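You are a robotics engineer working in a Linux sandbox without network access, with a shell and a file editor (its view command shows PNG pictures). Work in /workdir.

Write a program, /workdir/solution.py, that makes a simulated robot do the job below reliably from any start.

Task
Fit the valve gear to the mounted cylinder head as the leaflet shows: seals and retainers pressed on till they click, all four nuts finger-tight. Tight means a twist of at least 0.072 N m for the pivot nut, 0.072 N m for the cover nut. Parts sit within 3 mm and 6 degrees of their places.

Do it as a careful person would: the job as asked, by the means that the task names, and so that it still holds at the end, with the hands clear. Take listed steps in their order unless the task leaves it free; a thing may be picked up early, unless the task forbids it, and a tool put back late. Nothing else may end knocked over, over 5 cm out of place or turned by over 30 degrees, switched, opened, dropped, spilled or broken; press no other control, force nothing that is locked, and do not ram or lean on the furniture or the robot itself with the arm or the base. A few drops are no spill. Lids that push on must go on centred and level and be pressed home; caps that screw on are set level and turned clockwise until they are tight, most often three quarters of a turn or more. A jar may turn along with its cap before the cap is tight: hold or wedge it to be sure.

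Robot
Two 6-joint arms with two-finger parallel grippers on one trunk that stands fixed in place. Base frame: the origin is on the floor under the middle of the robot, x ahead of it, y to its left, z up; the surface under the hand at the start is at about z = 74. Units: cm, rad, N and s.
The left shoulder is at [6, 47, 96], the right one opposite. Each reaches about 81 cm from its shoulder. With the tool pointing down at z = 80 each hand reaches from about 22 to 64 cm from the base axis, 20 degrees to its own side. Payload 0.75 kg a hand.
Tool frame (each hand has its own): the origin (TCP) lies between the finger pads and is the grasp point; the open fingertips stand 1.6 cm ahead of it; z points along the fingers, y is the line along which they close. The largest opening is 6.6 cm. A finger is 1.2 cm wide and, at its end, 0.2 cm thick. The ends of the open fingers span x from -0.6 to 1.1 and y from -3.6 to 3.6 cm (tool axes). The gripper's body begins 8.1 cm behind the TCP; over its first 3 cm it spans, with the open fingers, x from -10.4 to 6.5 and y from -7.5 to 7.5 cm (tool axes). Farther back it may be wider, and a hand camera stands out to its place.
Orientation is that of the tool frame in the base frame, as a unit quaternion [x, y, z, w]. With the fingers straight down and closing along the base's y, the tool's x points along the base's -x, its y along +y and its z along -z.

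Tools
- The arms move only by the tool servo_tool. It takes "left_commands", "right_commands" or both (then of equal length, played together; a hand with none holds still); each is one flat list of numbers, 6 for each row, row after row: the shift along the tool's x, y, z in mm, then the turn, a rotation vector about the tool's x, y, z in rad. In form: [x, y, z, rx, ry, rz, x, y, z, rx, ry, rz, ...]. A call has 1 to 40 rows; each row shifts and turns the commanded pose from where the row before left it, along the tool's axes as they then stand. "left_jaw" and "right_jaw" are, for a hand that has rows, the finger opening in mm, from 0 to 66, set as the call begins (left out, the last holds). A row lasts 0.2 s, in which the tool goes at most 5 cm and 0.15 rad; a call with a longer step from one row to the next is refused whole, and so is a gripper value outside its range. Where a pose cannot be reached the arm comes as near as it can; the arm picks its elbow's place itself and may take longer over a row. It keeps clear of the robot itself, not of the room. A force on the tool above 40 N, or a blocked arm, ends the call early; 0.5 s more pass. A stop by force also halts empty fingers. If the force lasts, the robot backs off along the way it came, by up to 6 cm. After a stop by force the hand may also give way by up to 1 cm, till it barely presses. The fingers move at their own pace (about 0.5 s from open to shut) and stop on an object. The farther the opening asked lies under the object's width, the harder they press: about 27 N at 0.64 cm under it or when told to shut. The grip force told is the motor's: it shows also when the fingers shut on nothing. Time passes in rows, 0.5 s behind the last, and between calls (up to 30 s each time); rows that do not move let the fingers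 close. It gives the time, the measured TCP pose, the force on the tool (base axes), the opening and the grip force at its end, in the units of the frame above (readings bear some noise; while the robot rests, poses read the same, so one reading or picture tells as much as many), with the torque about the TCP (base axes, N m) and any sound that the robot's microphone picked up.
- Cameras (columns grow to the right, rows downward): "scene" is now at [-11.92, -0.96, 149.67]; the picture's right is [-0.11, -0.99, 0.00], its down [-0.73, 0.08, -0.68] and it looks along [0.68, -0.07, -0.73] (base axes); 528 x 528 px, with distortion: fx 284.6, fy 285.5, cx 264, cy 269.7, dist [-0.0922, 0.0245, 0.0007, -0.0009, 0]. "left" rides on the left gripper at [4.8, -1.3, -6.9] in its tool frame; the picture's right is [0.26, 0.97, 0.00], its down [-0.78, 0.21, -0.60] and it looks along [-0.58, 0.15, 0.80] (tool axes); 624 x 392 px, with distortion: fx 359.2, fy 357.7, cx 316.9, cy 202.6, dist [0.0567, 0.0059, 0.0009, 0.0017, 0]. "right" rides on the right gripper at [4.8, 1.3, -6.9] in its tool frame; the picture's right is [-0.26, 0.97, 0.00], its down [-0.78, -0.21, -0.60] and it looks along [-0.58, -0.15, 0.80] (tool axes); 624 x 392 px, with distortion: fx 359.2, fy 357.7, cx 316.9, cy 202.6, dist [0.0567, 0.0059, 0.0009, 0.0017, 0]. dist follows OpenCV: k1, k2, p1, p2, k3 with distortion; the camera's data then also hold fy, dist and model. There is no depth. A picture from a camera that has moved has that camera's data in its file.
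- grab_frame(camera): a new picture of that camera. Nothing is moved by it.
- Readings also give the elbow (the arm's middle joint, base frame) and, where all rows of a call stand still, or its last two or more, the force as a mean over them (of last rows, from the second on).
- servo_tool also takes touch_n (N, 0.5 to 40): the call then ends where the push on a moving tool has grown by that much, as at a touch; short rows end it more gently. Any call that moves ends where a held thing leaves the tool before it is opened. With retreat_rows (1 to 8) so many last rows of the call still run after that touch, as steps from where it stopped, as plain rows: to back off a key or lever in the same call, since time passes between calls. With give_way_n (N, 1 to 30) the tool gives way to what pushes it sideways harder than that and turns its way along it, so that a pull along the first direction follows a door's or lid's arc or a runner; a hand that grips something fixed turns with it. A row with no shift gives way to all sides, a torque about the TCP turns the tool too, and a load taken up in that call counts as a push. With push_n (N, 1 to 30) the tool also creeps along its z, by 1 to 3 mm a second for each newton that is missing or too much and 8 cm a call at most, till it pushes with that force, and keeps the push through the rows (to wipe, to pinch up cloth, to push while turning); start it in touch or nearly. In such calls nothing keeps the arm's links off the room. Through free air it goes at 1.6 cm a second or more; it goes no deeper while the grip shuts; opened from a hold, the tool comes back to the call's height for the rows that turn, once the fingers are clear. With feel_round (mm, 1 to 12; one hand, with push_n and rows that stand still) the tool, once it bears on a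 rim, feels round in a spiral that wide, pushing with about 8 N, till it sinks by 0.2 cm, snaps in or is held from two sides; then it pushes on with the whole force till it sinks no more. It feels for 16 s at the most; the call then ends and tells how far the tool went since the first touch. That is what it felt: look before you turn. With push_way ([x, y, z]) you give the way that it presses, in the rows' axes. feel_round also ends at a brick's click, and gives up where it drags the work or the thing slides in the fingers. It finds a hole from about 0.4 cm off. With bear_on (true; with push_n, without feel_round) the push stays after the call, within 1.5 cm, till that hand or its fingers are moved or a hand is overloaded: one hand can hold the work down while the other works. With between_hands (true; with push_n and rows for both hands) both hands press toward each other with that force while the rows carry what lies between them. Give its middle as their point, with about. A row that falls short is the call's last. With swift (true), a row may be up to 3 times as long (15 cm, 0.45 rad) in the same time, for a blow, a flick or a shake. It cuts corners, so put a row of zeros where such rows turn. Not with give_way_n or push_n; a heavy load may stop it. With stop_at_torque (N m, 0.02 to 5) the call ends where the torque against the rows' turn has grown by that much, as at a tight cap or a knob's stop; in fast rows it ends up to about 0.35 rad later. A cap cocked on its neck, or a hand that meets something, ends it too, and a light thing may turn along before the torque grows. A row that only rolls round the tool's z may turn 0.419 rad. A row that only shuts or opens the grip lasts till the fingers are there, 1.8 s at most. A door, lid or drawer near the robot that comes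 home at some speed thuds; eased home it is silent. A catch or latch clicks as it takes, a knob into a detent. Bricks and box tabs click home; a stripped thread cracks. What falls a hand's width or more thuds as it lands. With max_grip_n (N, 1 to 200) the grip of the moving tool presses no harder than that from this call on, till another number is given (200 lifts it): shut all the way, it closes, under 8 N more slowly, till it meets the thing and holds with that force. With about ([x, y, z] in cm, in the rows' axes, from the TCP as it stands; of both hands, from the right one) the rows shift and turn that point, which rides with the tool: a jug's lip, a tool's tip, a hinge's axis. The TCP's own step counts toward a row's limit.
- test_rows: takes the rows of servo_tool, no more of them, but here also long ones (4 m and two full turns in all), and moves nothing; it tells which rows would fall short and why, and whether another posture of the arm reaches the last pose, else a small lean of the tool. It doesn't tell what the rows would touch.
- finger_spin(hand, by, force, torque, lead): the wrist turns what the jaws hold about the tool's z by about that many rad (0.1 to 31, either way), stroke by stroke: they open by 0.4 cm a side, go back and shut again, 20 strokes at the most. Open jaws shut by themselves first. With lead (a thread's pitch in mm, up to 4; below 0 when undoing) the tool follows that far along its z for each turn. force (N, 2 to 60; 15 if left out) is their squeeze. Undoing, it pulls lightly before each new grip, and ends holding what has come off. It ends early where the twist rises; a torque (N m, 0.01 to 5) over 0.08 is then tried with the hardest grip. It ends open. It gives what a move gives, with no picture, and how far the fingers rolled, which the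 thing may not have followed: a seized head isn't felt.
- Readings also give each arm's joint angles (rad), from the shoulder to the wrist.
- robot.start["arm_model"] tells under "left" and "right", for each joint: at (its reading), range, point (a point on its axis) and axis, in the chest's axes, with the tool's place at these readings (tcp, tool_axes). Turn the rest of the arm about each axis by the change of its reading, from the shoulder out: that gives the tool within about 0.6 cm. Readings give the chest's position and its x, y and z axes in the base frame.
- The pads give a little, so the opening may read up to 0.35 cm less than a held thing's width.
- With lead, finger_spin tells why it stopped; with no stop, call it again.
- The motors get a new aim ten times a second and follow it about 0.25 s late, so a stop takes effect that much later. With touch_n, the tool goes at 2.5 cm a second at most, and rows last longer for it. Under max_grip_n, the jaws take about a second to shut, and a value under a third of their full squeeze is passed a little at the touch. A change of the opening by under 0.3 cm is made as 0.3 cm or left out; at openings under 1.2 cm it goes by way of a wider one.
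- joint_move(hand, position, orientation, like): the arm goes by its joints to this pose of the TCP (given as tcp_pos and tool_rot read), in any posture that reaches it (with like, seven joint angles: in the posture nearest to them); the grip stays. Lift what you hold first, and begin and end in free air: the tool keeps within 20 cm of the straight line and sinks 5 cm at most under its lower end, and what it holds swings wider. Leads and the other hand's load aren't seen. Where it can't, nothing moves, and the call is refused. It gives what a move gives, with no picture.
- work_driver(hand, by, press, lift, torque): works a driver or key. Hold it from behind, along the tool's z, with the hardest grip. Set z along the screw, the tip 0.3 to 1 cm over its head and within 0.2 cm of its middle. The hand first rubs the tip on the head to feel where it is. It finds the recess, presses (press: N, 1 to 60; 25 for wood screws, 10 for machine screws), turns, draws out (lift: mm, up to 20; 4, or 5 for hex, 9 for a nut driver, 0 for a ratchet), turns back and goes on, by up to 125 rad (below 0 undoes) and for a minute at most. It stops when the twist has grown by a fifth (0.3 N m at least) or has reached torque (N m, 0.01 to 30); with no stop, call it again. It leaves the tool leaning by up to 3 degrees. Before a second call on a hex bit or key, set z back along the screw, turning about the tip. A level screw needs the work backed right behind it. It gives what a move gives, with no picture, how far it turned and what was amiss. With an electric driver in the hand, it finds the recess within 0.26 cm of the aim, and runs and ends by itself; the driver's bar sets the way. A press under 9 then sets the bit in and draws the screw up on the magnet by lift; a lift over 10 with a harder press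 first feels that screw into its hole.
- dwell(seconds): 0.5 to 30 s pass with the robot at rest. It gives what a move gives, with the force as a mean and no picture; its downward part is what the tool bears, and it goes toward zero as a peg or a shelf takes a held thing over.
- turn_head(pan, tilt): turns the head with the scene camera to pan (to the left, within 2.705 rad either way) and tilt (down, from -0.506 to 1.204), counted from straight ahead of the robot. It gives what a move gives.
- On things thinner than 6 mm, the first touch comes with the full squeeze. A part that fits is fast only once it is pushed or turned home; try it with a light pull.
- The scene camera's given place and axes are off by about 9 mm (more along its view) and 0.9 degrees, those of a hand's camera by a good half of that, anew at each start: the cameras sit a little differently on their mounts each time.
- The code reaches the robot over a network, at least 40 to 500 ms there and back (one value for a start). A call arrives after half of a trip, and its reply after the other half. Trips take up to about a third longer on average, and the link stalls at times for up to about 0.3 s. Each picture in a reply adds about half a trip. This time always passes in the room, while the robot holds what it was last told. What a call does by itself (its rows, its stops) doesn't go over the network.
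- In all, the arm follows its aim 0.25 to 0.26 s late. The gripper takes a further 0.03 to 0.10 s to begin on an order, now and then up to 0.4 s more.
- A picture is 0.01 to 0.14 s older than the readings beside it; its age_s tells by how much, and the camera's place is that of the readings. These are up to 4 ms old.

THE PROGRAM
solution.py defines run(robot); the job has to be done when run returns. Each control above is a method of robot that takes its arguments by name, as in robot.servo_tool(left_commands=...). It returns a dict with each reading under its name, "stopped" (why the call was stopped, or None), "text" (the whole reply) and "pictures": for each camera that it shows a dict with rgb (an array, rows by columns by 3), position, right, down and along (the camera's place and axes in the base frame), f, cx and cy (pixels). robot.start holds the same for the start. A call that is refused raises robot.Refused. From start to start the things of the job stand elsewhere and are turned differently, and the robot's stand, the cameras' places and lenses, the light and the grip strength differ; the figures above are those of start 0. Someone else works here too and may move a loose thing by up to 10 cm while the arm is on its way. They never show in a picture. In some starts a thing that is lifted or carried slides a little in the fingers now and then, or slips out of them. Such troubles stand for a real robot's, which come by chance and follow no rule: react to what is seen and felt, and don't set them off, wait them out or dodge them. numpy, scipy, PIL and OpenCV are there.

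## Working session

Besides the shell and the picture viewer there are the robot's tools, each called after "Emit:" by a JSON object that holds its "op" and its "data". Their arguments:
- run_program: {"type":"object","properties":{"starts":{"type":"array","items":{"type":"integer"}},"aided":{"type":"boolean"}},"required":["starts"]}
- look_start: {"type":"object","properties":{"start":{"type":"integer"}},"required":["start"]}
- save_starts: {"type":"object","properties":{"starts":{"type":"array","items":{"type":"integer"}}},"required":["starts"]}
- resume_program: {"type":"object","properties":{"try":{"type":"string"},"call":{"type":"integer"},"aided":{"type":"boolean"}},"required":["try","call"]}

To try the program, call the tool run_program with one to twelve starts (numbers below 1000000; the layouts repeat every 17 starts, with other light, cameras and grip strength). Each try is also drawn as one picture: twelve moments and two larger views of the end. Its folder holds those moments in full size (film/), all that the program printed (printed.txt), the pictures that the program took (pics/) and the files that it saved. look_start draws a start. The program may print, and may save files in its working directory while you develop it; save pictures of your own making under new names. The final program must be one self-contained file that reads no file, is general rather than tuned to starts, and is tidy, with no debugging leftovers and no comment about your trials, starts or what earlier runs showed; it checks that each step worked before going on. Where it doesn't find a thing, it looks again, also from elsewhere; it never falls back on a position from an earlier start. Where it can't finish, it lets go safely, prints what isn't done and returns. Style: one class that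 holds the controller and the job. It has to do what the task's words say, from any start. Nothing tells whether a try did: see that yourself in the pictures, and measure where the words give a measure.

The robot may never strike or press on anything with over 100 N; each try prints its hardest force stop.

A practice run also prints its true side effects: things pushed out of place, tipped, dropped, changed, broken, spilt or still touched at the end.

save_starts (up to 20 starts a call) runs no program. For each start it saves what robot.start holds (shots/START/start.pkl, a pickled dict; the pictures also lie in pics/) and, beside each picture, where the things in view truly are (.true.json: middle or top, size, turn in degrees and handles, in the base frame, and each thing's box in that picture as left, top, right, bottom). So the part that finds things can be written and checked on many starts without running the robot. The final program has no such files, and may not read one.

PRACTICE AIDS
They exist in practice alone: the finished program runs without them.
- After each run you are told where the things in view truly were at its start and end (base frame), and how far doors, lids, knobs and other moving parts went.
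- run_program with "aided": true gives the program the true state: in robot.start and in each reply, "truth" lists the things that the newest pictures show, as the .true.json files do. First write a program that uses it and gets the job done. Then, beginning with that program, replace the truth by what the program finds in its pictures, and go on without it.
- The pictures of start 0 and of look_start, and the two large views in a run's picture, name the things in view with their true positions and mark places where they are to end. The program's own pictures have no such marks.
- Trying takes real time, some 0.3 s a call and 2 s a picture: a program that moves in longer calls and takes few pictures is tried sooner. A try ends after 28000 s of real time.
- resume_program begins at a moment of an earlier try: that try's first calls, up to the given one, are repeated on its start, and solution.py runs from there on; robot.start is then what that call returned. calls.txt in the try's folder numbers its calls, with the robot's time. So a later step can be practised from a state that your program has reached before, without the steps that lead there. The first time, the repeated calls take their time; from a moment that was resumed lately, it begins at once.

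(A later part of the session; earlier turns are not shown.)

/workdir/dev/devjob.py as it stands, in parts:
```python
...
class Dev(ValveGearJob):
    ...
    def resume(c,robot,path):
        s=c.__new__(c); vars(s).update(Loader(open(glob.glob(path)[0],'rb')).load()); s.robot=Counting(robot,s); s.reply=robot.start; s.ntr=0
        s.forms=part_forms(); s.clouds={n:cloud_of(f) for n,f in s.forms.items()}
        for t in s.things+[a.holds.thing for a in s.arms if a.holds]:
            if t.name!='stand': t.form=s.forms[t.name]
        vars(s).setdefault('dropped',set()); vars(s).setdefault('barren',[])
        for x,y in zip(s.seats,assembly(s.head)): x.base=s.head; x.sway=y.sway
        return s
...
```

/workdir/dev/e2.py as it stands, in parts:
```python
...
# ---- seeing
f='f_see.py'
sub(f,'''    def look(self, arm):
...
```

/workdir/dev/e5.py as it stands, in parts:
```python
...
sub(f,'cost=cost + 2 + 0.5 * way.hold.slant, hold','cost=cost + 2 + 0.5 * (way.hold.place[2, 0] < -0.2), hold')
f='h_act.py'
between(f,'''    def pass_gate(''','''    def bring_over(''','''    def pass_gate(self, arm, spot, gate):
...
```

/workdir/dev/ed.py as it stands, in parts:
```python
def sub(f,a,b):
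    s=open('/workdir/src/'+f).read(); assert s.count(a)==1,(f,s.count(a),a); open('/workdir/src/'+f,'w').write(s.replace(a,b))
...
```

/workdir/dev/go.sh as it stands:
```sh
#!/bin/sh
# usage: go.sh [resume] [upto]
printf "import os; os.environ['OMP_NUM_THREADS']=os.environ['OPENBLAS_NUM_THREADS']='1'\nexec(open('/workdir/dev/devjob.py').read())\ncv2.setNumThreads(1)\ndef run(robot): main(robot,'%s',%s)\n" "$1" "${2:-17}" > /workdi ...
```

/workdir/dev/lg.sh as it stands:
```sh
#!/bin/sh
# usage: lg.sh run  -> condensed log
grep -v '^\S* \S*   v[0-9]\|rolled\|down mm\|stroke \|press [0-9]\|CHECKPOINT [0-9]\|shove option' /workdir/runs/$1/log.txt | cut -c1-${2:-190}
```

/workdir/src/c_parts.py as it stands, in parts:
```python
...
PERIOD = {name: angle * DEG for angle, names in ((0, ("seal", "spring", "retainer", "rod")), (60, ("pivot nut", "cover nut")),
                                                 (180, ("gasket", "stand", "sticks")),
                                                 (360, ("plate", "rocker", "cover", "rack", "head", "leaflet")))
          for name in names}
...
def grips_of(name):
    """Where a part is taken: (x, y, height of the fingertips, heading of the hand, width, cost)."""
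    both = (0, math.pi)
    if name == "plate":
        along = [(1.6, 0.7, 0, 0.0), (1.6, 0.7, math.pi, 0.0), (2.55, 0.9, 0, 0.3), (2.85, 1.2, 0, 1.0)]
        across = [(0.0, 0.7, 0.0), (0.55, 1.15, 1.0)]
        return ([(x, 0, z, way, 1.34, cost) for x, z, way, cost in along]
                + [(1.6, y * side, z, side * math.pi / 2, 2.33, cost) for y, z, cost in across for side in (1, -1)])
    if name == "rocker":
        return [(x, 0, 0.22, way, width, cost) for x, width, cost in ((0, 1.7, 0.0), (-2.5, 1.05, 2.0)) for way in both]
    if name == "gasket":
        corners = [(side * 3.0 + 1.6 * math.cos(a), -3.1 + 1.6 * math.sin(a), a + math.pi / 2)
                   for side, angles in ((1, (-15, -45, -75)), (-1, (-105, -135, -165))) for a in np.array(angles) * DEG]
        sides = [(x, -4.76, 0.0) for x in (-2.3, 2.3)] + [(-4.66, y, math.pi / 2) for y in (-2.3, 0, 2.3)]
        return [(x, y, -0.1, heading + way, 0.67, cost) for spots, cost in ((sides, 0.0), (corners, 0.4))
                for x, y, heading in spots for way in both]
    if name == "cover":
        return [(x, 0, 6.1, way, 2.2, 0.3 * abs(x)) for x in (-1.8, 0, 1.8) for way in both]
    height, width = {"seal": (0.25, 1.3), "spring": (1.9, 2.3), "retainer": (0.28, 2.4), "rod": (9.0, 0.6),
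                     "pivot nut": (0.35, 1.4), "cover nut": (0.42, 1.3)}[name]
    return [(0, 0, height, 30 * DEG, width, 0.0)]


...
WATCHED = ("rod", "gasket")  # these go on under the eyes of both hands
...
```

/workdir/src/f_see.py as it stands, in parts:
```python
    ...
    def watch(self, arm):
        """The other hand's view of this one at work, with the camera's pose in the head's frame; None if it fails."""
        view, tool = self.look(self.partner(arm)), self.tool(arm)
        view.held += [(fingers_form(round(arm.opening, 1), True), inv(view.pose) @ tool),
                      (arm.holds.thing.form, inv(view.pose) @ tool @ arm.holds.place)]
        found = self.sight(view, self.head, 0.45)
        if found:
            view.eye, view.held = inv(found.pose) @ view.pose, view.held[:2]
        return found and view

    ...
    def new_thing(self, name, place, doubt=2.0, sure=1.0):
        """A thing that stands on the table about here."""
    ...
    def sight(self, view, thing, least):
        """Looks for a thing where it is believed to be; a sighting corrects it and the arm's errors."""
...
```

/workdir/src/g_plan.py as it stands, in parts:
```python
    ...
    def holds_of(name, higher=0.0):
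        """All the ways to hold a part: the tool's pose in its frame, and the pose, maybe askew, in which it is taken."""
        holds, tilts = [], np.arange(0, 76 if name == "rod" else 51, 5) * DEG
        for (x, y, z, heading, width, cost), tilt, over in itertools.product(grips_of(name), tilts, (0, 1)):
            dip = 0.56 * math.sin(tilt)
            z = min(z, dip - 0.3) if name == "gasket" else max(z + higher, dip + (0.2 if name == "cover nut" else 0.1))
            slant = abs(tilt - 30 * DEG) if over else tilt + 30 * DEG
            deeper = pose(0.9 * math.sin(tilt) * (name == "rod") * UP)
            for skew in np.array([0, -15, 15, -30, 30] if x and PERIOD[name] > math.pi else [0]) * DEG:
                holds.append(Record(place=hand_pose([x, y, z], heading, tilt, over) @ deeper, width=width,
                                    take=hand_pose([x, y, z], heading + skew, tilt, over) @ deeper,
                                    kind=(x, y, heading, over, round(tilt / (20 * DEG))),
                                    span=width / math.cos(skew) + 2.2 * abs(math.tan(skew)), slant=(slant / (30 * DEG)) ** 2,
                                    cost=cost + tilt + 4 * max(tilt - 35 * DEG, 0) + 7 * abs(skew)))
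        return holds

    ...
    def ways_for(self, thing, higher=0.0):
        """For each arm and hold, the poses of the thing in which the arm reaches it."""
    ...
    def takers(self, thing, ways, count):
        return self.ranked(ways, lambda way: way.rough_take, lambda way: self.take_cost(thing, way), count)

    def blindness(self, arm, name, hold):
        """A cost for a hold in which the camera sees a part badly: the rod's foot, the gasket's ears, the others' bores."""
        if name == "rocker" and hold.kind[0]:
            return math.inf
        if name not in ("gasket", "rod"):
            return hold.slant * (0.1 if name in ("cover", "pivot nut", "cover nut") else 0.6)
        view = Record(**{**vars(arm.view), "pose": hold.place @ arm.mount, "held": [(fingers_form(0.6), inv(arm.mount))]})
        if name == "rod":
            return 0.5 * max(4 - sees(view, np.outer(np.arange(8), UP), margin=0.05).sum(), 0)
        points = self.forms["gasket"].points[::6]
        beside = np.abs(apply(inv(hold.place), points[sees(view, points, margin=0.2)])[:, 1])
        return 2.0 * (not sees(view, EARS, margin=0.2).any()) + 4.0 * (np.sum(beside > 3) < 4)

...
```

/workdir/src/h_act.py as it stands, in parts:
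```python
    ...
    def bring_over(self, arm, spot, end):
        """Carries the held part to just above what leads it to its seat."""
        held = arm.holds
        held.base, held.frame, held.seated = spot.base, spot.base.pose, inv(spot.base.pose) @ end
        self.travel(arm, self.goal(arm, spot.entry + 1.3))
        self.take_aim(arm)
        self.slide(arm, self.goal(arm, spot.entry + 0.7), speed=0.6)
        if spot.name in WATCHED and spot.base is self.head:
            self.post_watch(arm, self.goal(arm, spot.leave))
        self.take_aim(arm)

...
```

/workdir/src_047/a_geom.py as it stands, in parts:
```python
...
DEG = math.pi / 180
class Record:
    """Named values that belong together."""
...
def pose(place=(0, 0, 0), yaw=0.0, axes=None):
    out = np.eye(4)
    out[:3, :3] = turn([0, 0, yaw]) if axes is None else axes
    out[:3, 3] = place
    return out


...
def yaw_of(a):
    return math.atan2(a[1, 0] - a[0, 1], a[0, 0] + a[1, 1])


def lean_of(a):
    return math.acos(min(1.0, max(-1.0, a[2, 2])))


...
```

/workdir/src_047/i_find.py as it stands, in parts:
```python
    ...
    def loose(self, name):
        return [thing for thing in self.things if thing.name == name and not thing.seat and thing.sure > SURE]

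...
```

Emit:
{"op": "resume_program", "data": {"try": "050_start110", "call": 53, "aided": true}}

```text
start 110: the program ran to its end; ended at 430 s after 69 calls; force stops 0; side effects: none; picture: runs/052_start110/film.png
truly, at the start (base frame, cm): valve spring middle [36.9, -6.8, 75.5], turned 85.0 degrees; push rod middle [40.5, 26.0, 79.8], turned -90.0 degrees; rocker arm middle [59.0, -1.1, 74.5], turned -19.0 degrees; valve spring middle [30.6, 8.4, 75.5], turned 4.0 degrees; push rod middle [40.5, 22.0, 79.8], turned -90.0 degrees; rocker arm middle [31.3, -12.9, 74.5], turned -125.0 degrees; guide plate middle [42.6, -22.6, 74.8], turned 68.0 degrees; cork gasket middle [53.7, -14.7, 74.6], turned -97.0 degrees; rocker cover middle [52.7, 30.1, 77.5], turned 173.0 degrees; stem seal middle [33.0, 18.5, 74.4], turned -19.0 degrees; stem seal middle [41.8, -9.8, 74.4], turned 124.0 degrees; spring retainer middle [49.9, 13.0, 74.4], turned -84.0 degrees; spring retainer middle [34.1, 3.4, 74.4], turned 57.0 degrees; pivot nut middle [38.7, 11.3, 74.6], turned -110.0 degrees; pivot nut middle [26.9, -23.1, 74.6], turned -158.0 degrees; cover nut middle [39.9, 0.6, 74.5], turned 15.0 degrees
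truly, at the end (base frame, cm): valve spring middle [36.9, -6.8, 75.5], turned 85.0 degrees; push rod middle [40.5, 26.0, 79.8], turned -90.0 degrees; rocker arm middle [62.3, -1.4, 74.5], turned -25.0 degrees; valve spring middle [30.6, 8.4, 75.5], turned 4.0 degrees; rocker arm middle [29.8, -3.9, 74.5], turned -132.0 degrees; guide plate middle [42.6, -22.6, 74.8], turned 68.0 degrees; cork gasket middle [53.7, -14.7, 74.6], turned -97.0 degrees; rocker cover middle [52.7, 30.1, 77.5], turned 173.0 degrees; stem seal middle [41.8, -9.8, 74.4], turned 124.0 degrees; spring retainer middle [49.9, 13.0, 74.4], turned -84.0 degrees; spring retainer middle [34.1, 3.4, 74.4], turned 57.0 degrees; pivot nut middle [26.9, -23.1, 74.6], turned -158.0 degrees; orange banded socket middle [31.3, -50.5, 75.5], turned -90.0 degrees; green banded socket middle [31.3, -56.1, 75.5], turned -90.0 degrees; pink banded socket middle [36.7, -53.3, 75.5], turned -90.0 degrees; yellow banded socket middle [36.7, -58.9, 75.5], turned -90.0 degrees
```

```bash
cd /workdir; for r in 051_start93 052_start110; do sh dev/lg.sh $r | grep -v 'finds\|explored'; done
```

```text
258 #63 CHECKPOINT S call 63
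258 #63 SHOVE rocker [59.24 -1.3 ] [ 2.93 -2.94  0.  ] right rod 60.0 False
258 #63   before TRUE [-18.7 -14.9   0. ] yaw -35 tilt 0
289 #66    lean 0.79 47.88 0.27 TRUE [-9.5 20.   0.4] yaw 0 tilt 0
292 #68    lean 0.85 59.46 0.84 TRUE [-9.5 20.   0.4] yaw 0 tilt 0
299 #74 gripped rod 0.46 23.6
308 #77     swung score 0.97 len 34 [-0.5  0.2  0. ] [ 0.   0.2 -0.1]
308 #77 WATCH 0.41 0.15
312 #80     swung score 0.96 len 34 [-0.1 -0.3  0. ] [-0.2  0.  -0. ]
312 #80     swung score 0.77 len 48 [1.4 1.8 0.2] [-0.1  0.2 -0. ]
312 #80     crossed 0.94 0.77 48.5 [ 0.78  2.04  0.62 -0.17  0.05  0.14]
337 #88     swung score 0.93 len 33 [ 0.1 -0.3  0.8] [ 0.5 -0.  -0. ]
341 #90     swung score 0.94 len 33 [-0.  -0.2  0.6] [ 0.4 -0.1  0. ]
341 #90   after TRUE [11.5 -5.   0. ] yaw 86 tilt 0 expected [11.43 -5.47]
341 #91     swung score 0.95 len 33 [ 0.  -0.2  0.4] [ 0.2 -0.  -0. ]
354 #93     swung score 0.96 len 31 [-0.9 -0.6  0. ] [-0.3  0.6  0.1]
356 #95     swung score 0.95 len 33 [-0.7 -0.6  0. ] [-0.4  0.4  0. ]
360 #98     over 3.40 mm [ 0.3 -0.2] z 3.82 deg [-0.1  0.   0.1] F [-2. -5.  2.] w 0.46
390 #104     swung score 0.95 len 33 [-0.4 -0.7  0. ] [-0.4  0.3  0. ]
390 #104     past mm [-0.5 -0.9] z 3.37 deg [-0.1  0.6  0.1] F [1. 2. 6.] w 0.46 TRUE [-9.4 20.1  3.4] yaw -23 tilt 5
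392 #106     swung score 0.95 len 33 [ 0.   0.2 -0. ] [ 0.2 -0.   0. ]
396 #109     over 3.40 mm [-0.   0.6] z 3.32 deg [ 0.3 -0.2  0. ] F [ 3.  8. -5.] w 0.46
426 #115     swung score 0.95 len 33 [ 0.3  0.9 -0. ] [ 0.6 -0.2  0. ]
426 #115     past mm [-0.6 -2.7] z 3.16 deg [-1.1  0.5  0.1] F [-0.  2.  5.] w 0.48 TRUE [-9.4 20.2  3.4] yaw -24 tilt 6
428 #117     swung score 0.97 len 33 [ 0.2  0.3 -0. ] [ 0.2 -0.1  0. ]
433 #121     over 3.40 mm [ 0.9 -0.1] z 3.75 deg [-0.1 -0.1  0.2] F [-2. -8.  2.] w 0.48
463 #127     swung score 0.96 len 33 [ 0.5  0.5 -0. ] [ 0.3 -0.3 -0. ]
463 #127     past mm [-0.6 -4. ] z 3.33 deg [-1.2  1.   0.5] F [1. 6. 6.] w 0.48 TRUE [-9.4 20.4  3.4] yaw -24 tilt 6
465 #129     swung score 0.96 len 33 [ 0.2  0.6 -0. ] [ 0.4 -0.1  0. ]
471 #133     over 3.40 mm [0.9 1.9] z 3.54 deg [ 0.3 -0.2 -0.1] F [ -3. -10.   2.] w 0.48
500 #139     swung score 0.97 len 33 [-0.  -0.7  0. ] [-0.4 -0.   0. ]
500 #139     past mm [-0.2 -0.5] z 3.29 deg [0.1 0.5 0.2] F [-2. -7.  6.] w 0.48 TRUE [-9.4 20.1  3.4] yaw -25 tilt 4
502 #141     swung score 0.98 len 33 [-0.1 -0.   0. ] [-0.   0.1  0. ]
507 #145     over 3.40 mm [-1.3  0.4] z 3.64 deg [ 0.3 -0.1 -0. ] F [-0. -2. -3.] w 0.48
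536 #151     swung score 0.95 len 33 [ 0.2  0.3 -0. ] [ 0.2 -0.1  0. ]
536 #151     past mm [-2.7 -2.3] z 3.1 deg [-0.6  0.6  0.1] F [ 0. -3.  6.] w 0.48 TRUE [-9.2 20.1  3.4] yaw -25 tilt 5
538 #153     swung score 0.97 len 33 [-0.   0.1 -0. ] [0.1 0.  0. ]
543 #157     over 3.40 mm [ 0.3 -0.9] z 3.92 deg [-0.2  0.2  0.2] F [-1. -4.  2.] w 0.48
573 #163     swung score 0.97 len 33 [ 0.  -0.2  0. ] [-0.1 -0.  -0. ]
573 #163     past mm [ 0.4 -2.1] z 3.17 deg [-0.3  0.6  0. ] F [-1. -2.  6.] w 0.48 TRUE [-9.5 20.2  3.4] yaw -25 tilt 5
575 #165     swung score 0.97 len 33 [ 0.1  0.1 -0. ] [ 0.1 -0.  -0. ]
580 #169     over 3.40 mm [-1.   0.5] z 3.94 deg [-0.4  0.2 -0.4] F [1. 2. 1.] w 0.48
609 #175     swung score 0.97 len 33 [-0.1 -1.   0. ] [-0.6  0.1  0. ]
609 #175     past mm [-2.5  2.1] z 3.22 deg [ 0.4  0.2 -0.1] F [-2. -9.  4.] w 0.48 TRUE [-9.2 19.8  3.4] yaw -26 tilt 4
611 #177     swung score 0.98 len 33 [-0.3 -0.1  0. ] [-0.1  0.2  0. ]
616 #181     over 3.40 mm [-1.  -0.4] z 3.66 deg [0. 0. 0.] F [-2. -5.  2.] w 0.48
645 #187     swung score 0.96 len 33 [-0.2  0.2 -0. ] [0.1 0.1 0. ]
645 #187     past mm [-1.8 -4.6] z 3.11 deg [-0.6  0.7  0.6] F [1. 4. 6.] w 0.48 TRUE [-9.3 20.4  3.4] yaw -26 tilt 5
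647 #189     swung score 0.98 len 33 [-0.1 -0.1  0. ] [-0.   0.1  0. ]
647 #189 TROUBLE the rod does not go on
647 #189 CHECKPOINT t01 call 189
650 #192     swung score 0.98 len 33 [-0.1 -0.1  0. ] [-0.1  0.1  0. ]
652 #194     swung score 0.97 len 33 [-0.1 -0.1  0. ] [-0.1  0.1  0. ]
654 #196     swung score 0.98 len 33 [-0.1  0.  -0. ] [0. 0. 0.]
657 #198     over 3.40 mm [ 0.7 -0.3] z 3.54 deg [-0.  -0.   0.3] F [ 1.  3. -4.] w 0.48
686 #204     swung score 0.97 len 33 [ 0.   1.2 -0. ] [ 0.7 -0.   0. ]
686 #204     past mm [ 1.2 -5.2] z 3.16 deg [-1.7  0.7  0.5] F [0. 2. 6.] w 0.5 TRUE [-9.6 20.4  3.4] yaw -28 tilt 6
688 #206     swung score 0.96 len 33 [ 0.4  0.3 -0. ] [ 0.2 -0.3  0. ]
695 #210     over 3.40 mm [ 0.1 -0.4] z 3.77 deg [-0.1  0.1  0.2] F [-2. -5. -1.] w 0.48
724 #216     swung score 0.96 len 33 [ 0.4 -0.5  0. ] [-0.3 -0.3 -0. ]
724 #216     past mm [-1.  -1.4] z 3.22 deg [-0.2  0.8 -0.2] F [-1. -3.  4.] w 0.48 TRUE [-9.3 20.2  3.4] yaw -29 tilt 5
726 #218     swung score 0.96 len 33 [ 0.3  0.4 -0. ] [ 0.3 -0.2  0. ]
728 #219     over 3.40 mm [ 0.4 -1. ] z 3.68 deg [-0.   0.1 -0.2] F [ 4. 11. -4.] w 0.48
758 #225     swung score 0.97 len 33 [ 0.3 -0.4  0. ] [-0.3 -0.2 -0. ]
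758 #225     past mm [-1.6 -1.8] z 3.18 deg [-0.5  0.9  0.1] F [-0.  1.  3.] w 0.5 TRUE [-9.3 20.2  3.4] yaw -29 tilt 5
760 #227     swung score 0.97 len 33 [-0.   0.1 -0. ] [ 0.1 -0.  -0. ]
765 #231     over 3.40 mm [-0.5  2.1] z 3.71 deg [-0.1  0.3 -0.3] F [ 0. -1.  0.] w 0.48
795 #237     swung score 0.97 len 33 [-0.2  0.3 -0. ] [0.2 0.1 0. ]
795 #237     past mm [-1.2 -1.8] z 3.17 deg [-0.9  1.1  0.2] F [1. 4. 6.] w 0.48 TRUE [-9.3 20.2  3.4] yaw -29 tilt 6
797 #239     swung score 0.95 len 33 [ 0.   0.3 -0. ] [ 0.2 -0.   0. ]
800 #240     over 3.40 mm [-1.3 -0. ] z 3.85 deg [-0.2 -0.1 -0.1] F [ -3. -11.   3.] w 0.48
829 #246     swung score 0.97 len 33 [ 0.2  0.1 -0. ] [ 0.1 -0.1  0. ]
829 #246     past mm [-3.2 -3.8] z 3.0 deg [-0.6  0.8  0.4] F [2. 4. 6.] w 0.48 TRUE [-9.2 20.3  3.4] yaw -29 tilt 6
831 #248     swung score 0.96 len 33 [ 0.2  0.3 -0. ] [ 0.2 -0.1 -0. ]
834 #250     over 3.40 mm [ 0.6 -0.6] z 3.79 deg [-0.2  0.  -0.1] F [-2. -3.  2.] w 0.48
864 #256     swung score 0.96 len 33 [ 0.3  0.2 -0. ] [ 0.1 -0.2  0. ]
864 #256     past mm [-0.9 -3.3] z 3.16 deg [-0.9  1.   0.4] F [-1. -4.  7.] w 0.48 TRUE [-9.4 20.3  3.4] yaw -29 tilt 5
866 #258     swung score 0.96 len 33 [-0.   0.1 -0. ] [0.1 0.  0. ]
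870 #261     over 3.40 mm [-1.1  1.5] z 3.61 deg [0.  0.4 0. ] F [-2. -9.  2.] w 0.48
900 #267     swung score 0.96 len 33 [ 0.1 -0.4  0. ] [-0.3 -0.1 -0. ]
900 #267     past mm [-1.8  0. ] z 3.18 deg [-0.4  0.8 -0.1] F [0. 2. 3.] w 0.48 TRUE [-9.3 20.   3.4] yaw -29 tilt 5
901 #269     swung score 0.98 len 33 [-0.2 -0.   0. ] [0.  0.1 0. ]
904 #270     over 3.40 mm [-0.7 -1.7] z 3.82 deg [-0.4  0.1 -0.2] F [-2. -5.  2.] w 0.48
932 #275     swung score 0.96 len 33 [ 0.  -0.8  0. ] [-0.5 -0.   0. ]
932 #275     past mm [-4.  -2.6] z 2.97 deg [0.1 1.  0.4] F [-1. -6.  6.] w 0.5 TRUE [-9.1 20.3  3.4] yaw -29 tilt 5
935 #277     swung score 0.97 len 33 [-0.1  0.2 -0. ] [ 0.1  0.1 -0. ]
935 #277 FAILED  File "job", line 1157, in put_aside
  File "job", line 1134, in set_down
  File "job", line 1317, in put_on
<run_path>.Trouble: the rod does not go on

During handling of the above exception, another exception occurred:

Traceback (most recent call last):
  File "<string>", line 117, in main
  File "solution.py", line 7, in TASK
    spot=J.seats[9]; guarded(J,J.look_ahead,spot)
                     ~~~~~~~^^^^^^^^^^^^^^^^^^^^^
  File "<string>", line 128, in guarded
  File "<string>", line 94, in recover
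  File "job", line 1937, in recover
  File "job", line 1157, in put_aside
  File "job", line 1134, in set_down
  File "job", line 1317, in put_on
<run_path>.Trouble: the rod does not go on

935 #277 cpu 48.68
207 #53 CHECKPOINT S call 53
207 #53 SHOVE rocker [59.1  -1.36] [ 1.59 -3.83  0.  ] right rod 65.0 False
207 #53   before TRUE [-18.7 -14.9   0. ] yaw -35 tilt 0
241 #56    lean 0.86 33.53 0.85 TRUE [-9.5 20.   0.4] yaw 0 tilt 0
245 #58    lean 0.9 52.5 0.75 TRUE [-9.5 20.   0.4] yaw 0 tilt 0
251 #62 gripped rod 0.46 27.5
262 #65     swung score 0.77 len 45 [-0.5  0.5  0. ] [-0.1  0.1 -0.4]
262 #65 WATCH 0.34 0.14
267 #68     swung score 0.76 len 46 [-0.1 -0.3  0. ] [-0.2  0.  -0. ]
267 #68     swung score 0.78 len 56 [2.1 4.8 0.3] [ 1.3 -0.   0.1]
267 #68     crossed 0.71 0.78 56.34 [ 1.82  4.95  0.83  1.16 -0.44  0.33]
294 #78     swung score 0.80 len 50 [ -2.5   9.8 -21.2] [-9.6 -0.8  1.2]
299 #80     swung score 0.81 len 56 [-0.3  3.5 -6.9] [-4.   0.6  0.3]
302 #82     swung score 0.83 len 52 [0.3 0.3 1.8] [ 1.1 -0.1 -0.2]
312 #84     swung score 0.74 len 43 [ 3.3 -3.8 24.5] [ -1.7 -11.2  -1.9]
312 #84   after TRUE [10.7 -4.1  0. ] yaw 88 tilt 0 expected [10.1  -6.48]
312 #85     swung score 0.72 len 43 [-0.2 -0.3  1.6] [-0.1 -0.9 -0.2]
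325 #87     swung score 0.93 len 41 [-14.6 -10.8  -0.4] [-5.5  7.7  0. ]
332 #89     swung score 0.84 len 41 [-0.7 -0.1  0.1] [ 0.   0.4 -0. ]
335 #91     over 3.40 mm [-0.4  0.1] z 3.6 deg [0.  0.  0.1] F [-3. -7.  3.] w 0.49
364 #97     swung score 0.83 len 41 [-0.8 -0.1 -0.1] [-0.1  0.4 -0. ]
364 #97     past mm [-1.2 -1.3] z 2.25 deg [-0.6  0.3  0.1] F [ 2.  6. -3.] w 0.49 TRUE [-9.6 19.9  3.4] yaw -3 tilt 9
368 #99     swung score 0.80 len 40 [-0.4 -0.7  0.1] [-0.4  0.2 -0. ]
372 #101 PLAN rocker [60.84 -2.07] right t40 A skew c10.2 at[-2.5  0. ] h87>-75 STAGE [ 39.56 -14.87]
389 #103 TROUBLE the rocker lies otherwise than it seemed from afar
389 #103 CHECKPOINT t01 call 103
392 #104 PLAN rocker [60.87 -2.02] right t35 A skew c11.0 at[-2.5  0. ] h87>-75 STAGE [ 39.57 -14.86]
407 #112 gripped rocker 0.0 21.8
409 #113 TROUBLE the fingers missed the rocker
409 #113 CHECKPOINT t02 call 113
413 #115 PLAN rocker [ 31.42 -13.14] left t20 A c2.8 at[0. 0.] h-36>0 
426 #120 TROUBLE the rocker is no longer where it was
426 #120 CHECKPOINT t03 call 120
430 #122 FAILED Traceback (most recent call last):
  File "<string>", line 117, in main
  File "solution.py", line 12, in TASK
    guarded(J,f,spot)
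    ~~~~~~~^^^^^^^^^^
  File "<string>", line 127, in guarded
  File "solution.py", line 9, in f
    thing=max(J.loose('rocker'),key=lambda t:t.pose[0,3]); plan=J.plan_carry(thing,spot)
ValueError: max() iterable argument is empty

430 #122 cpu 58.14
```

```bash
cd /workdir; sed -n 70,118p src/c_parts.py | cut -c1-200; cat > /tmp/w10.py <<'E'
import os; os.environ['OMP_NUM_THREADS']='1'
import sys; sys.path.insert(0,'/workdir/dev'); exec(open('/workdir/dev/devjob.py').read())
os.chdir('/tmp')
J=Dev.resume(Record(start={'clock':0}),'/workdir/runs/050_start93/ck_S.pkl'); J.note=lambda *a:0
thing=max(J.loose('rocker'),key=lambda t:t.pose[0,3]); print(yaw_of(thing.pose)/DEG)
J.things=[t for t in J.things if t is not thing and t.name not in('seal','spring','retainer','plate')]
G=grips_of
def grips_of(name):
    if name!='rocker': return G(name)
    return [(0,0,.22,w+s*DEG,1.7,0) for w in(0,math.pi) for s in (0,-15,15)]+[(-1.8,0,.22,0,1.05,1),(-2.5,0,.22,0,1.05,2)]
for yaw in (71,88):
  for x,y in ((59.2,-1.3),(60.8,-2.1),(61.7,-3.2),(60,-4),(61,-5),(62,-6),(60,-7)):
    t=J.new_thing('rocker',pose([x,y,74],yaw*DEG)); ways=[w for w in J.ways_for(t) if w.hold.span==w.hold.width]
    best={}
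    for c,w in J.takers(t,ways,40): best.setdefault((w.arm.name[0],w.hold.kind[0],round(w.hold.kind[2]/DEG)),(round(c,1),round(180-lean_of(w.hold.place)/DEG)))
    print(yaw,x,y,best)
E
time python3 /tmp/w10.py
```

```text
    block = prism(rounded(-1.6, 1.6, 4.0), 0, 3.4, [circle(0.36, 0, y) for y in (2, -2)])
    return shape([block] + [post(0.3, 3.4, 11.15, 0, y) for y in rods], 0.2)


def part_forms():
    """Each part stands on its origin, turned as it goes on the head."""
    holes = [circle(radius, x, y) for y in (2.2, -2.2) for radius, x in ((0.586, 0), (0.352, 2.4))]
    rim, pipe = rounded(-5.0, 5.0, 5.1, 2.0, 3), circle(0.4, 0, 6.28, 12)
    return {
        "seal": shape([post(0.645, 0, 0.9, bore=0.345)]),
        "spring": shape([post(1.125, 0, 3.0, bore=0.85)]),
        "retainer": shape([post(1.18, 0.45, 0.9, bore=0.3), post(0.8, 0, 0.45, bore=0.3)]),
        "plate": shape([prism(rounded(-1.05, 3.27, 3.3, 0.8), 0, 0.2, holes, "hs"), box(0.44, 2.77, 0.67, 0.2, 1.55)], 0.12),
        "rod": shape([post(0.3, 0.15, 10.75)], 0.2),
        "rocker": shape([post(0.85, 0, 0.89, bore=0.52), post(0.715, 0.28, 0.745, 2.4),
                         slab((-0.5, 0.67, 0.25, 0.86), (-3.21, 0.4, 0.26, 0.735), "hs"),
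                         slab((0.5, 0.66, 0.25, 0.86), (2.4, 0.6, 0.38, 0.78), "s"),
                         post(0.715, 0.745, 1.0, 2.4, top=0.46, edges="hs"), post(0.7, 0, 0.28, 2.4, bore=0.42, edges="ls")], 0.1),
        "pivot nut": shape([prism(circle(0.81, sides=6), 0, 1.2, [circle(0.405)])], 0.1),
        "gasket": shape([prism(rim, 0, 0.2, [rounded(-4.315, 4.315, 4.42, 1.37, 3)])]
                        + [post(0.89, 0, 0.2, 0, y, bore=0.455) for y in (5.7, -5.7)], 0.2),
        "cover": shape([prism(rim, 0, 5.17), prism(rim, 5.17, 5.59, edges="hs", top=rounded(-4.54, 4.54, 4.63, 1.55, 3)),
                        box(-2.87, 2.87, 0.89, 5.59, 7.0),
                        solid(np.c_[np.full(12, 2.87), pipe], np.c_[np.full(12, 4.3), pipe], edges="hs")]
                       + [post(0.9, 0, 5.5, 0, y, bore=0.42) for y in (5.7, -5.7)], 0.2),
        "cover nut": shape([prism(circle(0.755, sides=6), 0.12, 1.0, [circle(0.405)]), post(0.9, 0, 0.12, bore=0.405)], 0.1),
        "stand": stand_form(),
        "rack": stand_form((2, -2)),
        "sticks": shape([box(x - 0.4, x + 0.4, 5.92, 0, 0.8) for x in (-2.68, 2.68)], 0.2),
        "leaflet": shape([prism(rounded(-9.65, -9.4, 21), 0, 26.5, top=rounded(5.0, 5.25, 21))], 1.0),
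        "head": head_form()}


def cloud_of(form, gap=0.3):
    """Points all over a shape's sides and tops, for keeping the hand clear of it."""
    points = []
    for body in form.solids:
        step = gap * (5 if body.radius > 20 else 1.6 if body.radius > 6 else 1)
        points += [row[:3] for row in edge_samples(body, gap, "lh")]
        after_low, after_high, lid = np.roll(body.low, -1, 0), np.roll(body.high, -1, 0), body.high.mean(0)
        for a, b, c, d in zip(body.low, after_low, body.high, after_high):
            across = np.linspace(0, 1, int(norm(b - a) / step) + 1, endpoint=False)[:, None]
            low, high = a + (b - a) * across, c + (d - c) * across
            side = [low + (high - low) * share for share in np.linspace(0, 1, int(norm(c - a) / step) + 2)]
            top = [high + (lid - high) * share for share in np.linspace(0, 1, int(norm(lid - c) / step) + 2)]
            spots = np.vstack(side + top)
            for hole in body.holes:
                spots = spots[(spots @ hole.normals[:-2].T - hole.offsets[:-2]).max(1) > 0]
            points += list(spots)
70.83533624064889
71 59.2 -1.3 {}
71 60.8 -2.1 {('r', -1.8, 0): (np.float64(2.9), 40), ('r', -2.5, 0): (np.float64(3.5), 35)}
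71 61.7 -3.2 {('r', -1.8, 0): (np.float64(2.4), 40), ('r', -2.5, 0): (np.float64(3.3), 40)}
71 60 -4 {('r', -1.8, 0): (np.float64(2.2), 35), ('r', 0, 0): (np.float64(2.3), 40), ('r', -2.5, 0): (np.float64(2.8), 30)}
71 61 -5 {('r', 0, 0): (np.float64(1.3), 40), ('r', 0, -15): (np.float64(1.5), 35), ('r', -1.8, 0): (np.float64(1.9), 35), ('r', -2.5, 0): (np.float64(2.8), 35)}
71 62 -6 {('r', 0, -15): (np.float64(0.8), 35), ('r', -1.8, 0): (np.float64(1.9), 35), ('r', 0, 0): (np.float64(2.3), 45), ('r', -2.5, 0): (np.float64(2.8), 35)}
71 60 -7 {('r', 0, -15): (np.float64(0.6), 30), ('r', 0, 0): (np.float64(0.8), 35), ('r', -1.8, 0): (np.float64(1.8), 25), ('r', -2.5, 0): (np.float64(3.5), 25)}
88 59.2 -1.3 {}
88 60.8 -2.1 {}
88 61.7 -3.2 {}
88 60 -4 {('r', 0, -15): (np.float64(2.5), 40)}
88 61 -5 {('r', 0, -15): (np.float64(1.5), 40)}
88 62 -6 {('r', 0, -15): (np.float64(2.4), 45)}
88 60 -7 {('r', 0, -15): (np.float64(0.8), 35)}
real	0m4.829s
user	0m4.562s
sys	0m0.104s
```

```bash
cd /workdir; sed -n 252,280p src/g_plan.py; grep -n "rod" src/g_plan.py | cut -c1-150
```

```text
            room = np.linalg.norm(taken - place, axis=1).min() - 0.75 * radius
            if room > 0.8 and max(-x, abs(y) - 5) > 9 + 0.7 * radius:
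                rows.append((min(room, 4.0) - 0.08 * abs(place[1]) - 0.1 * abs(place[0] - 37), place))
        for _, place in sorted(rows, key=lambda row: -row[0]):
            if len(chosen) < count and all(norm(place - other) > 4 for other in chosen):
                chosen.append(place)
        return chosen

    def free_holes(self):
        """The stand's empty holes, as seats."""
        return [seat("rod", stand, 0, y, 0.4, [3.4], 0.6, 0.12) for stand in self.things if stand.name == "stand"
                for y in (2, -2) if not any(rod.base is stand and rod.offset[1, 3] * y > 0 for rod in self.things)]

    def free_poses(self, thing):
        """Ways to leave a thing for a while, each as the poses in which it looks the same."""
        yaws = np.arange(0, PERIOD[thing.name] or 1e-3, 15 * DEG)
        if thing.name == "rod":
            poses = [hole.base.pose @ hole.place for hole in self.free_holes()]
        elif thing.name == "gasket":
            poses = [sticks.pose @ pose(0.8 * UP, yaw) for sticks in self.things if sticks.name == "sticks" for yaw in yaws]
        else:
            taken = self.footprints(thing)
            poses = [pose(place, yaw) for place in self.free_places(thing, 11) for yaw in yaws]
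            poses = [place for place in poses if gap_to(thing.form, apply(inv(place), taken), 1.0) > 0.8]
        return [self.turns_of(place, PERIOD[thing.name] or 20 * DEG) for place in poses]

    def plan_righting(self, thing):
        """How to pinch a toppled part so that the hand can then turn it upright, or nearly."""
        rows, places = [], self.free_places(thing, 5)
53:        holds, tilts = [], np.arange(0, 76 if name == "rod" else 51, 5) * DEG
54:        for (x, y, z, heading, width, cost), tilt, over in itertools.product(grips_of(name), tilts, (0, 1)):
58:            deeper = pose(0.9 * math.sin(tilt) * (name == "rod") * UP)
180:        """A cost for a hold in which the camera sees a part badly: the rod's foot, the gasket's ears, the others' bores."""
183:        if name not in ("gasket", "rod"):
186:        if name == "rod":
194:        if has_toppled(thing) and thing.name != "rod":
250:        for x, y in itertools.product(np.arange(radius - 23, 10, 1.5), np.arange(radius - 38, 38 - radius, 2)):
262:        return [seat("rod", stand, 0, y, 0.4, [3.4], 0.6, 0.12) for stand in self.things if stand.name == "stand"
263:                for y in (2, -2) if not any(rod.base is stand and rod.offset[1, 3] * y > 0 for rod in self.things)]
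268:        if thing.name == "rod":
281:        for arm, (point, line, width), side, tilt, over in itertools.product(
319:            for place, yaw in itertools.product(places * bool(fall < 1.3), np.arange(0, 360, 20) * DEG):
343:        """What can push a part: shut fingers, a rod in the hand, or one that is first taken from the stand."""
348:                out.append(Record(arm=arm, grip=foot @ inv(arm.holds.place), load=load, rod=None, cost=0.0))
351:                               rod=None, cost=tilt + 0.5 * (1 - over))
353:        for rod in [rod for rod in self.loose("rod") if rod.base and not any(arm.holds for arm in self.arms)]:
354:            out += [Record(arm=way.arm, grip=foot @ way.hold.place, load=(rod.form, inv(way.hold.place)), rod=rod,
355:                           cost=cost + 2 + 0.5 * self.blindness(way.arm, "rod", way.hold), hold=way.hold, start=way.take[1])
356:                    for cost, way in self.takers(rod, self.ways_for(rod, 0.7), 44)]
376:                gap = self.clearance(tool, 0.6 if push.load else 0, thing if share else push.rod, push.load, gap)
405:        for arm, heading, tilt, over in itertools.product(self.arms, np.arange(0, 360, 15), np.arange(0, 41, 5), (0, 1)):
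426:        for arm, tilt, over in itertools.product(self.arms, np.arange(0, 51, 5) * DEG, (0, 1)):
458:        for mark, swerve, tilt, distance in itertools.product(marks, np.arange(-1.2, 1.3, 0.3), (-15, 0, 15, 30), (24, 30, 36, 43)):
```

```bash
cd /workdir; python3 - <<'E'
import sys; sys.path.insert(0,'dev')
from ed import *
sub('c_parts.py','''        return [(x, 0, 0.22, way, width, cost) for x, width, cost in ((0, 1.7, 0.0), (-2.5, 1.05, 2.0)) for way in both]
''','''        hub = [(0, 0, 0.22, way + swerve, 1.7, 3 * abs(swerve)) for way in both for swerve in (0, -15 * DEG, 15 * DEG)]
        return hub + [(-1.8, 0, 0.22, 0, 1.1, 2.5)]
''')
sub('g_plan.py','''if x and PERIOD[name] > math.pi else [0]''','''if x and name in ("plate", "cover") else [0]''')
sub('g_plan.py','''        if name == "rocker" and hold.kind[0]:
''','''        if name == "rocker" and (hold.kind[0] or abs(math.sin(hold.kind[2])) > 0.1):
''')
sub('h_act.py','''        if spot.name in WATCHED and spot.base is self.head:
''','''        if spot.name in WATCHED:
''')
sub('f_see.py','''with the camera's pose in the head's frame; None''','''with the camera's pose in the frame of the base; None''')
sub('f_see.py','''        found = self.sight(view, self.head, 0.45)
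        if found:
            view.eye''','''        found = self.sight(view, arm.holds.base, 0.45)
        if found:
            view.eye''')
E
diff <(sed -n '/def press/,/def clicked/p' src_047/h_act.py) <(sed -n '/def press/,/def clicked/p' src/h_act.py); for r in 85 86 87 88 89 90 91 92 93 94 95 96; do echo == $r; grep -h 'TROUBLE\|FAILED\|FINISHED' runs/047_start$r/log.txt | cut -c1-70 | awk '{$1="";$2=""; print}' | uniq -c | head -8; done; python3 /tmp/w9.py
```

```text
10a11
>         slid = False
12,13c13,14
<             if self.clicked() or not self.slide(arm, top, push=-force * UP):
<                 break
---
>             ran = self.slide(arm, top, push=-force * UP) if not (self.clicked() or slid) else False
>             slid = arm.opening > PRESSED[spot.name][1] + 0.2 or self.tool(arm)[2, 3] < top[2, 3] - 0.7
15c16,20
<         spot.done, spot.efforts = self.clicked(), spot.efforts + 1
---
>             if not ran:
>                 break
>         spot.done, spot.efforts = self.clicked(), spot.efforts + (not slid)
>         if slid:
>             self.grip(arm, grips_of(spot.name)[0][4] + 0.5)
== 85
      1   TROUBLE the pivot nut has left the fingers
      1   TROUBLE the arm was stopped on its way
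      1   TROUBLE the cover nut has left the fingers
      1   FINISHED
== 86
      1   TROUBLE the fingers missed the gasket
      1   FINISHED
== 87
      1   TROUBLE the rocker is no longer where it was
      1   FAILED Traceback (most recent call last):
== 88
      1   TROUBLE the fingers missed the plate
      2   TROUBLE the rod does not go on
      1   TROUBLE the fingers missed the rod
      1   TROUBLE the rocker lies otherwise than it seemed from afar
      2   TROUBLE the arm was stopped on its way
      8   TROUBLE the gasket is caught where no hand can take it
      1   FAILED Traceback (most recent call last):
== 89
      1   TROUBLE a pose is out of reach
      1   TROUBLE the rod does not go on
      1   TROUBLE the fingers missed the rod
      4   TROUBLE the gasket does not go on
      1   TROUBLE a pose is out of reach
      1   TROUBLE the gasket does not go on
      1   TROUBLE the fingers missed the gasket
      5   TROUBLE the gasket is nowhere to be seen
== 90
      1   TROUBLE the gasket lies otherwise than it seemed from afar
      1   TROUBLE the gasket does not go on
      1   TROUBLE the fingers missed the gasket
      1   FINISHED
== 91
      2   TROUBLE the gasket lies otherwise than it seemed from afar
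      1   TROUBLE the cover nut has left the fingers
      1   FINISHED
== 92
      1   FINISHED
== 93
     12   TROUBLE no hand can take the rocker
      1   FAILED Traceback (most recent call last):
== 94
      1   TROUBLE the seal is not on its seat
      8   TROUBLE the seal is nowhere to be seen
      1   TROUBLE the arm was stopped on its way
      3   TROUBLE the seal is nowhere to be seen
      1   FAILED Traceback (most recent call last):
== 95
      1   TROUBLE the plate is no longer where it was
      1   FINISHED
== 96
      1   TROUBLE the spring is no longer where it was
      1   TROUBLE the fingers keep missing the cover nut
      1   FINISHED
      shove option 1.5 0 inf
      shove option 1.5 -23 inf
      shove option 3.0 -68 9.07
      shove option 3.0 -45 8.82
      shove option 4.5 -90 inf
('right', array([ 2.93, -2.94,  0.  ]), 59.999999999999986, 80.0) 22.399945497512817
```

```bash
cd /workdir; sh dev/go.sh; cat solution.py; rm -rf src_053; cp -r src src_053; df -h /workdir | tail -1
```

```text
import os; os.environ['OMP_NUM_THREADS']=os.environ['OPENBLAS_NUM_THREADS']='1'
exec(open('/workdir/dev/devjob.py').read())
cv2.setNumThreads(1)
def run(robot): main(robot,'',17)
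/dev/vda        252G   20G   63G  24% /
```

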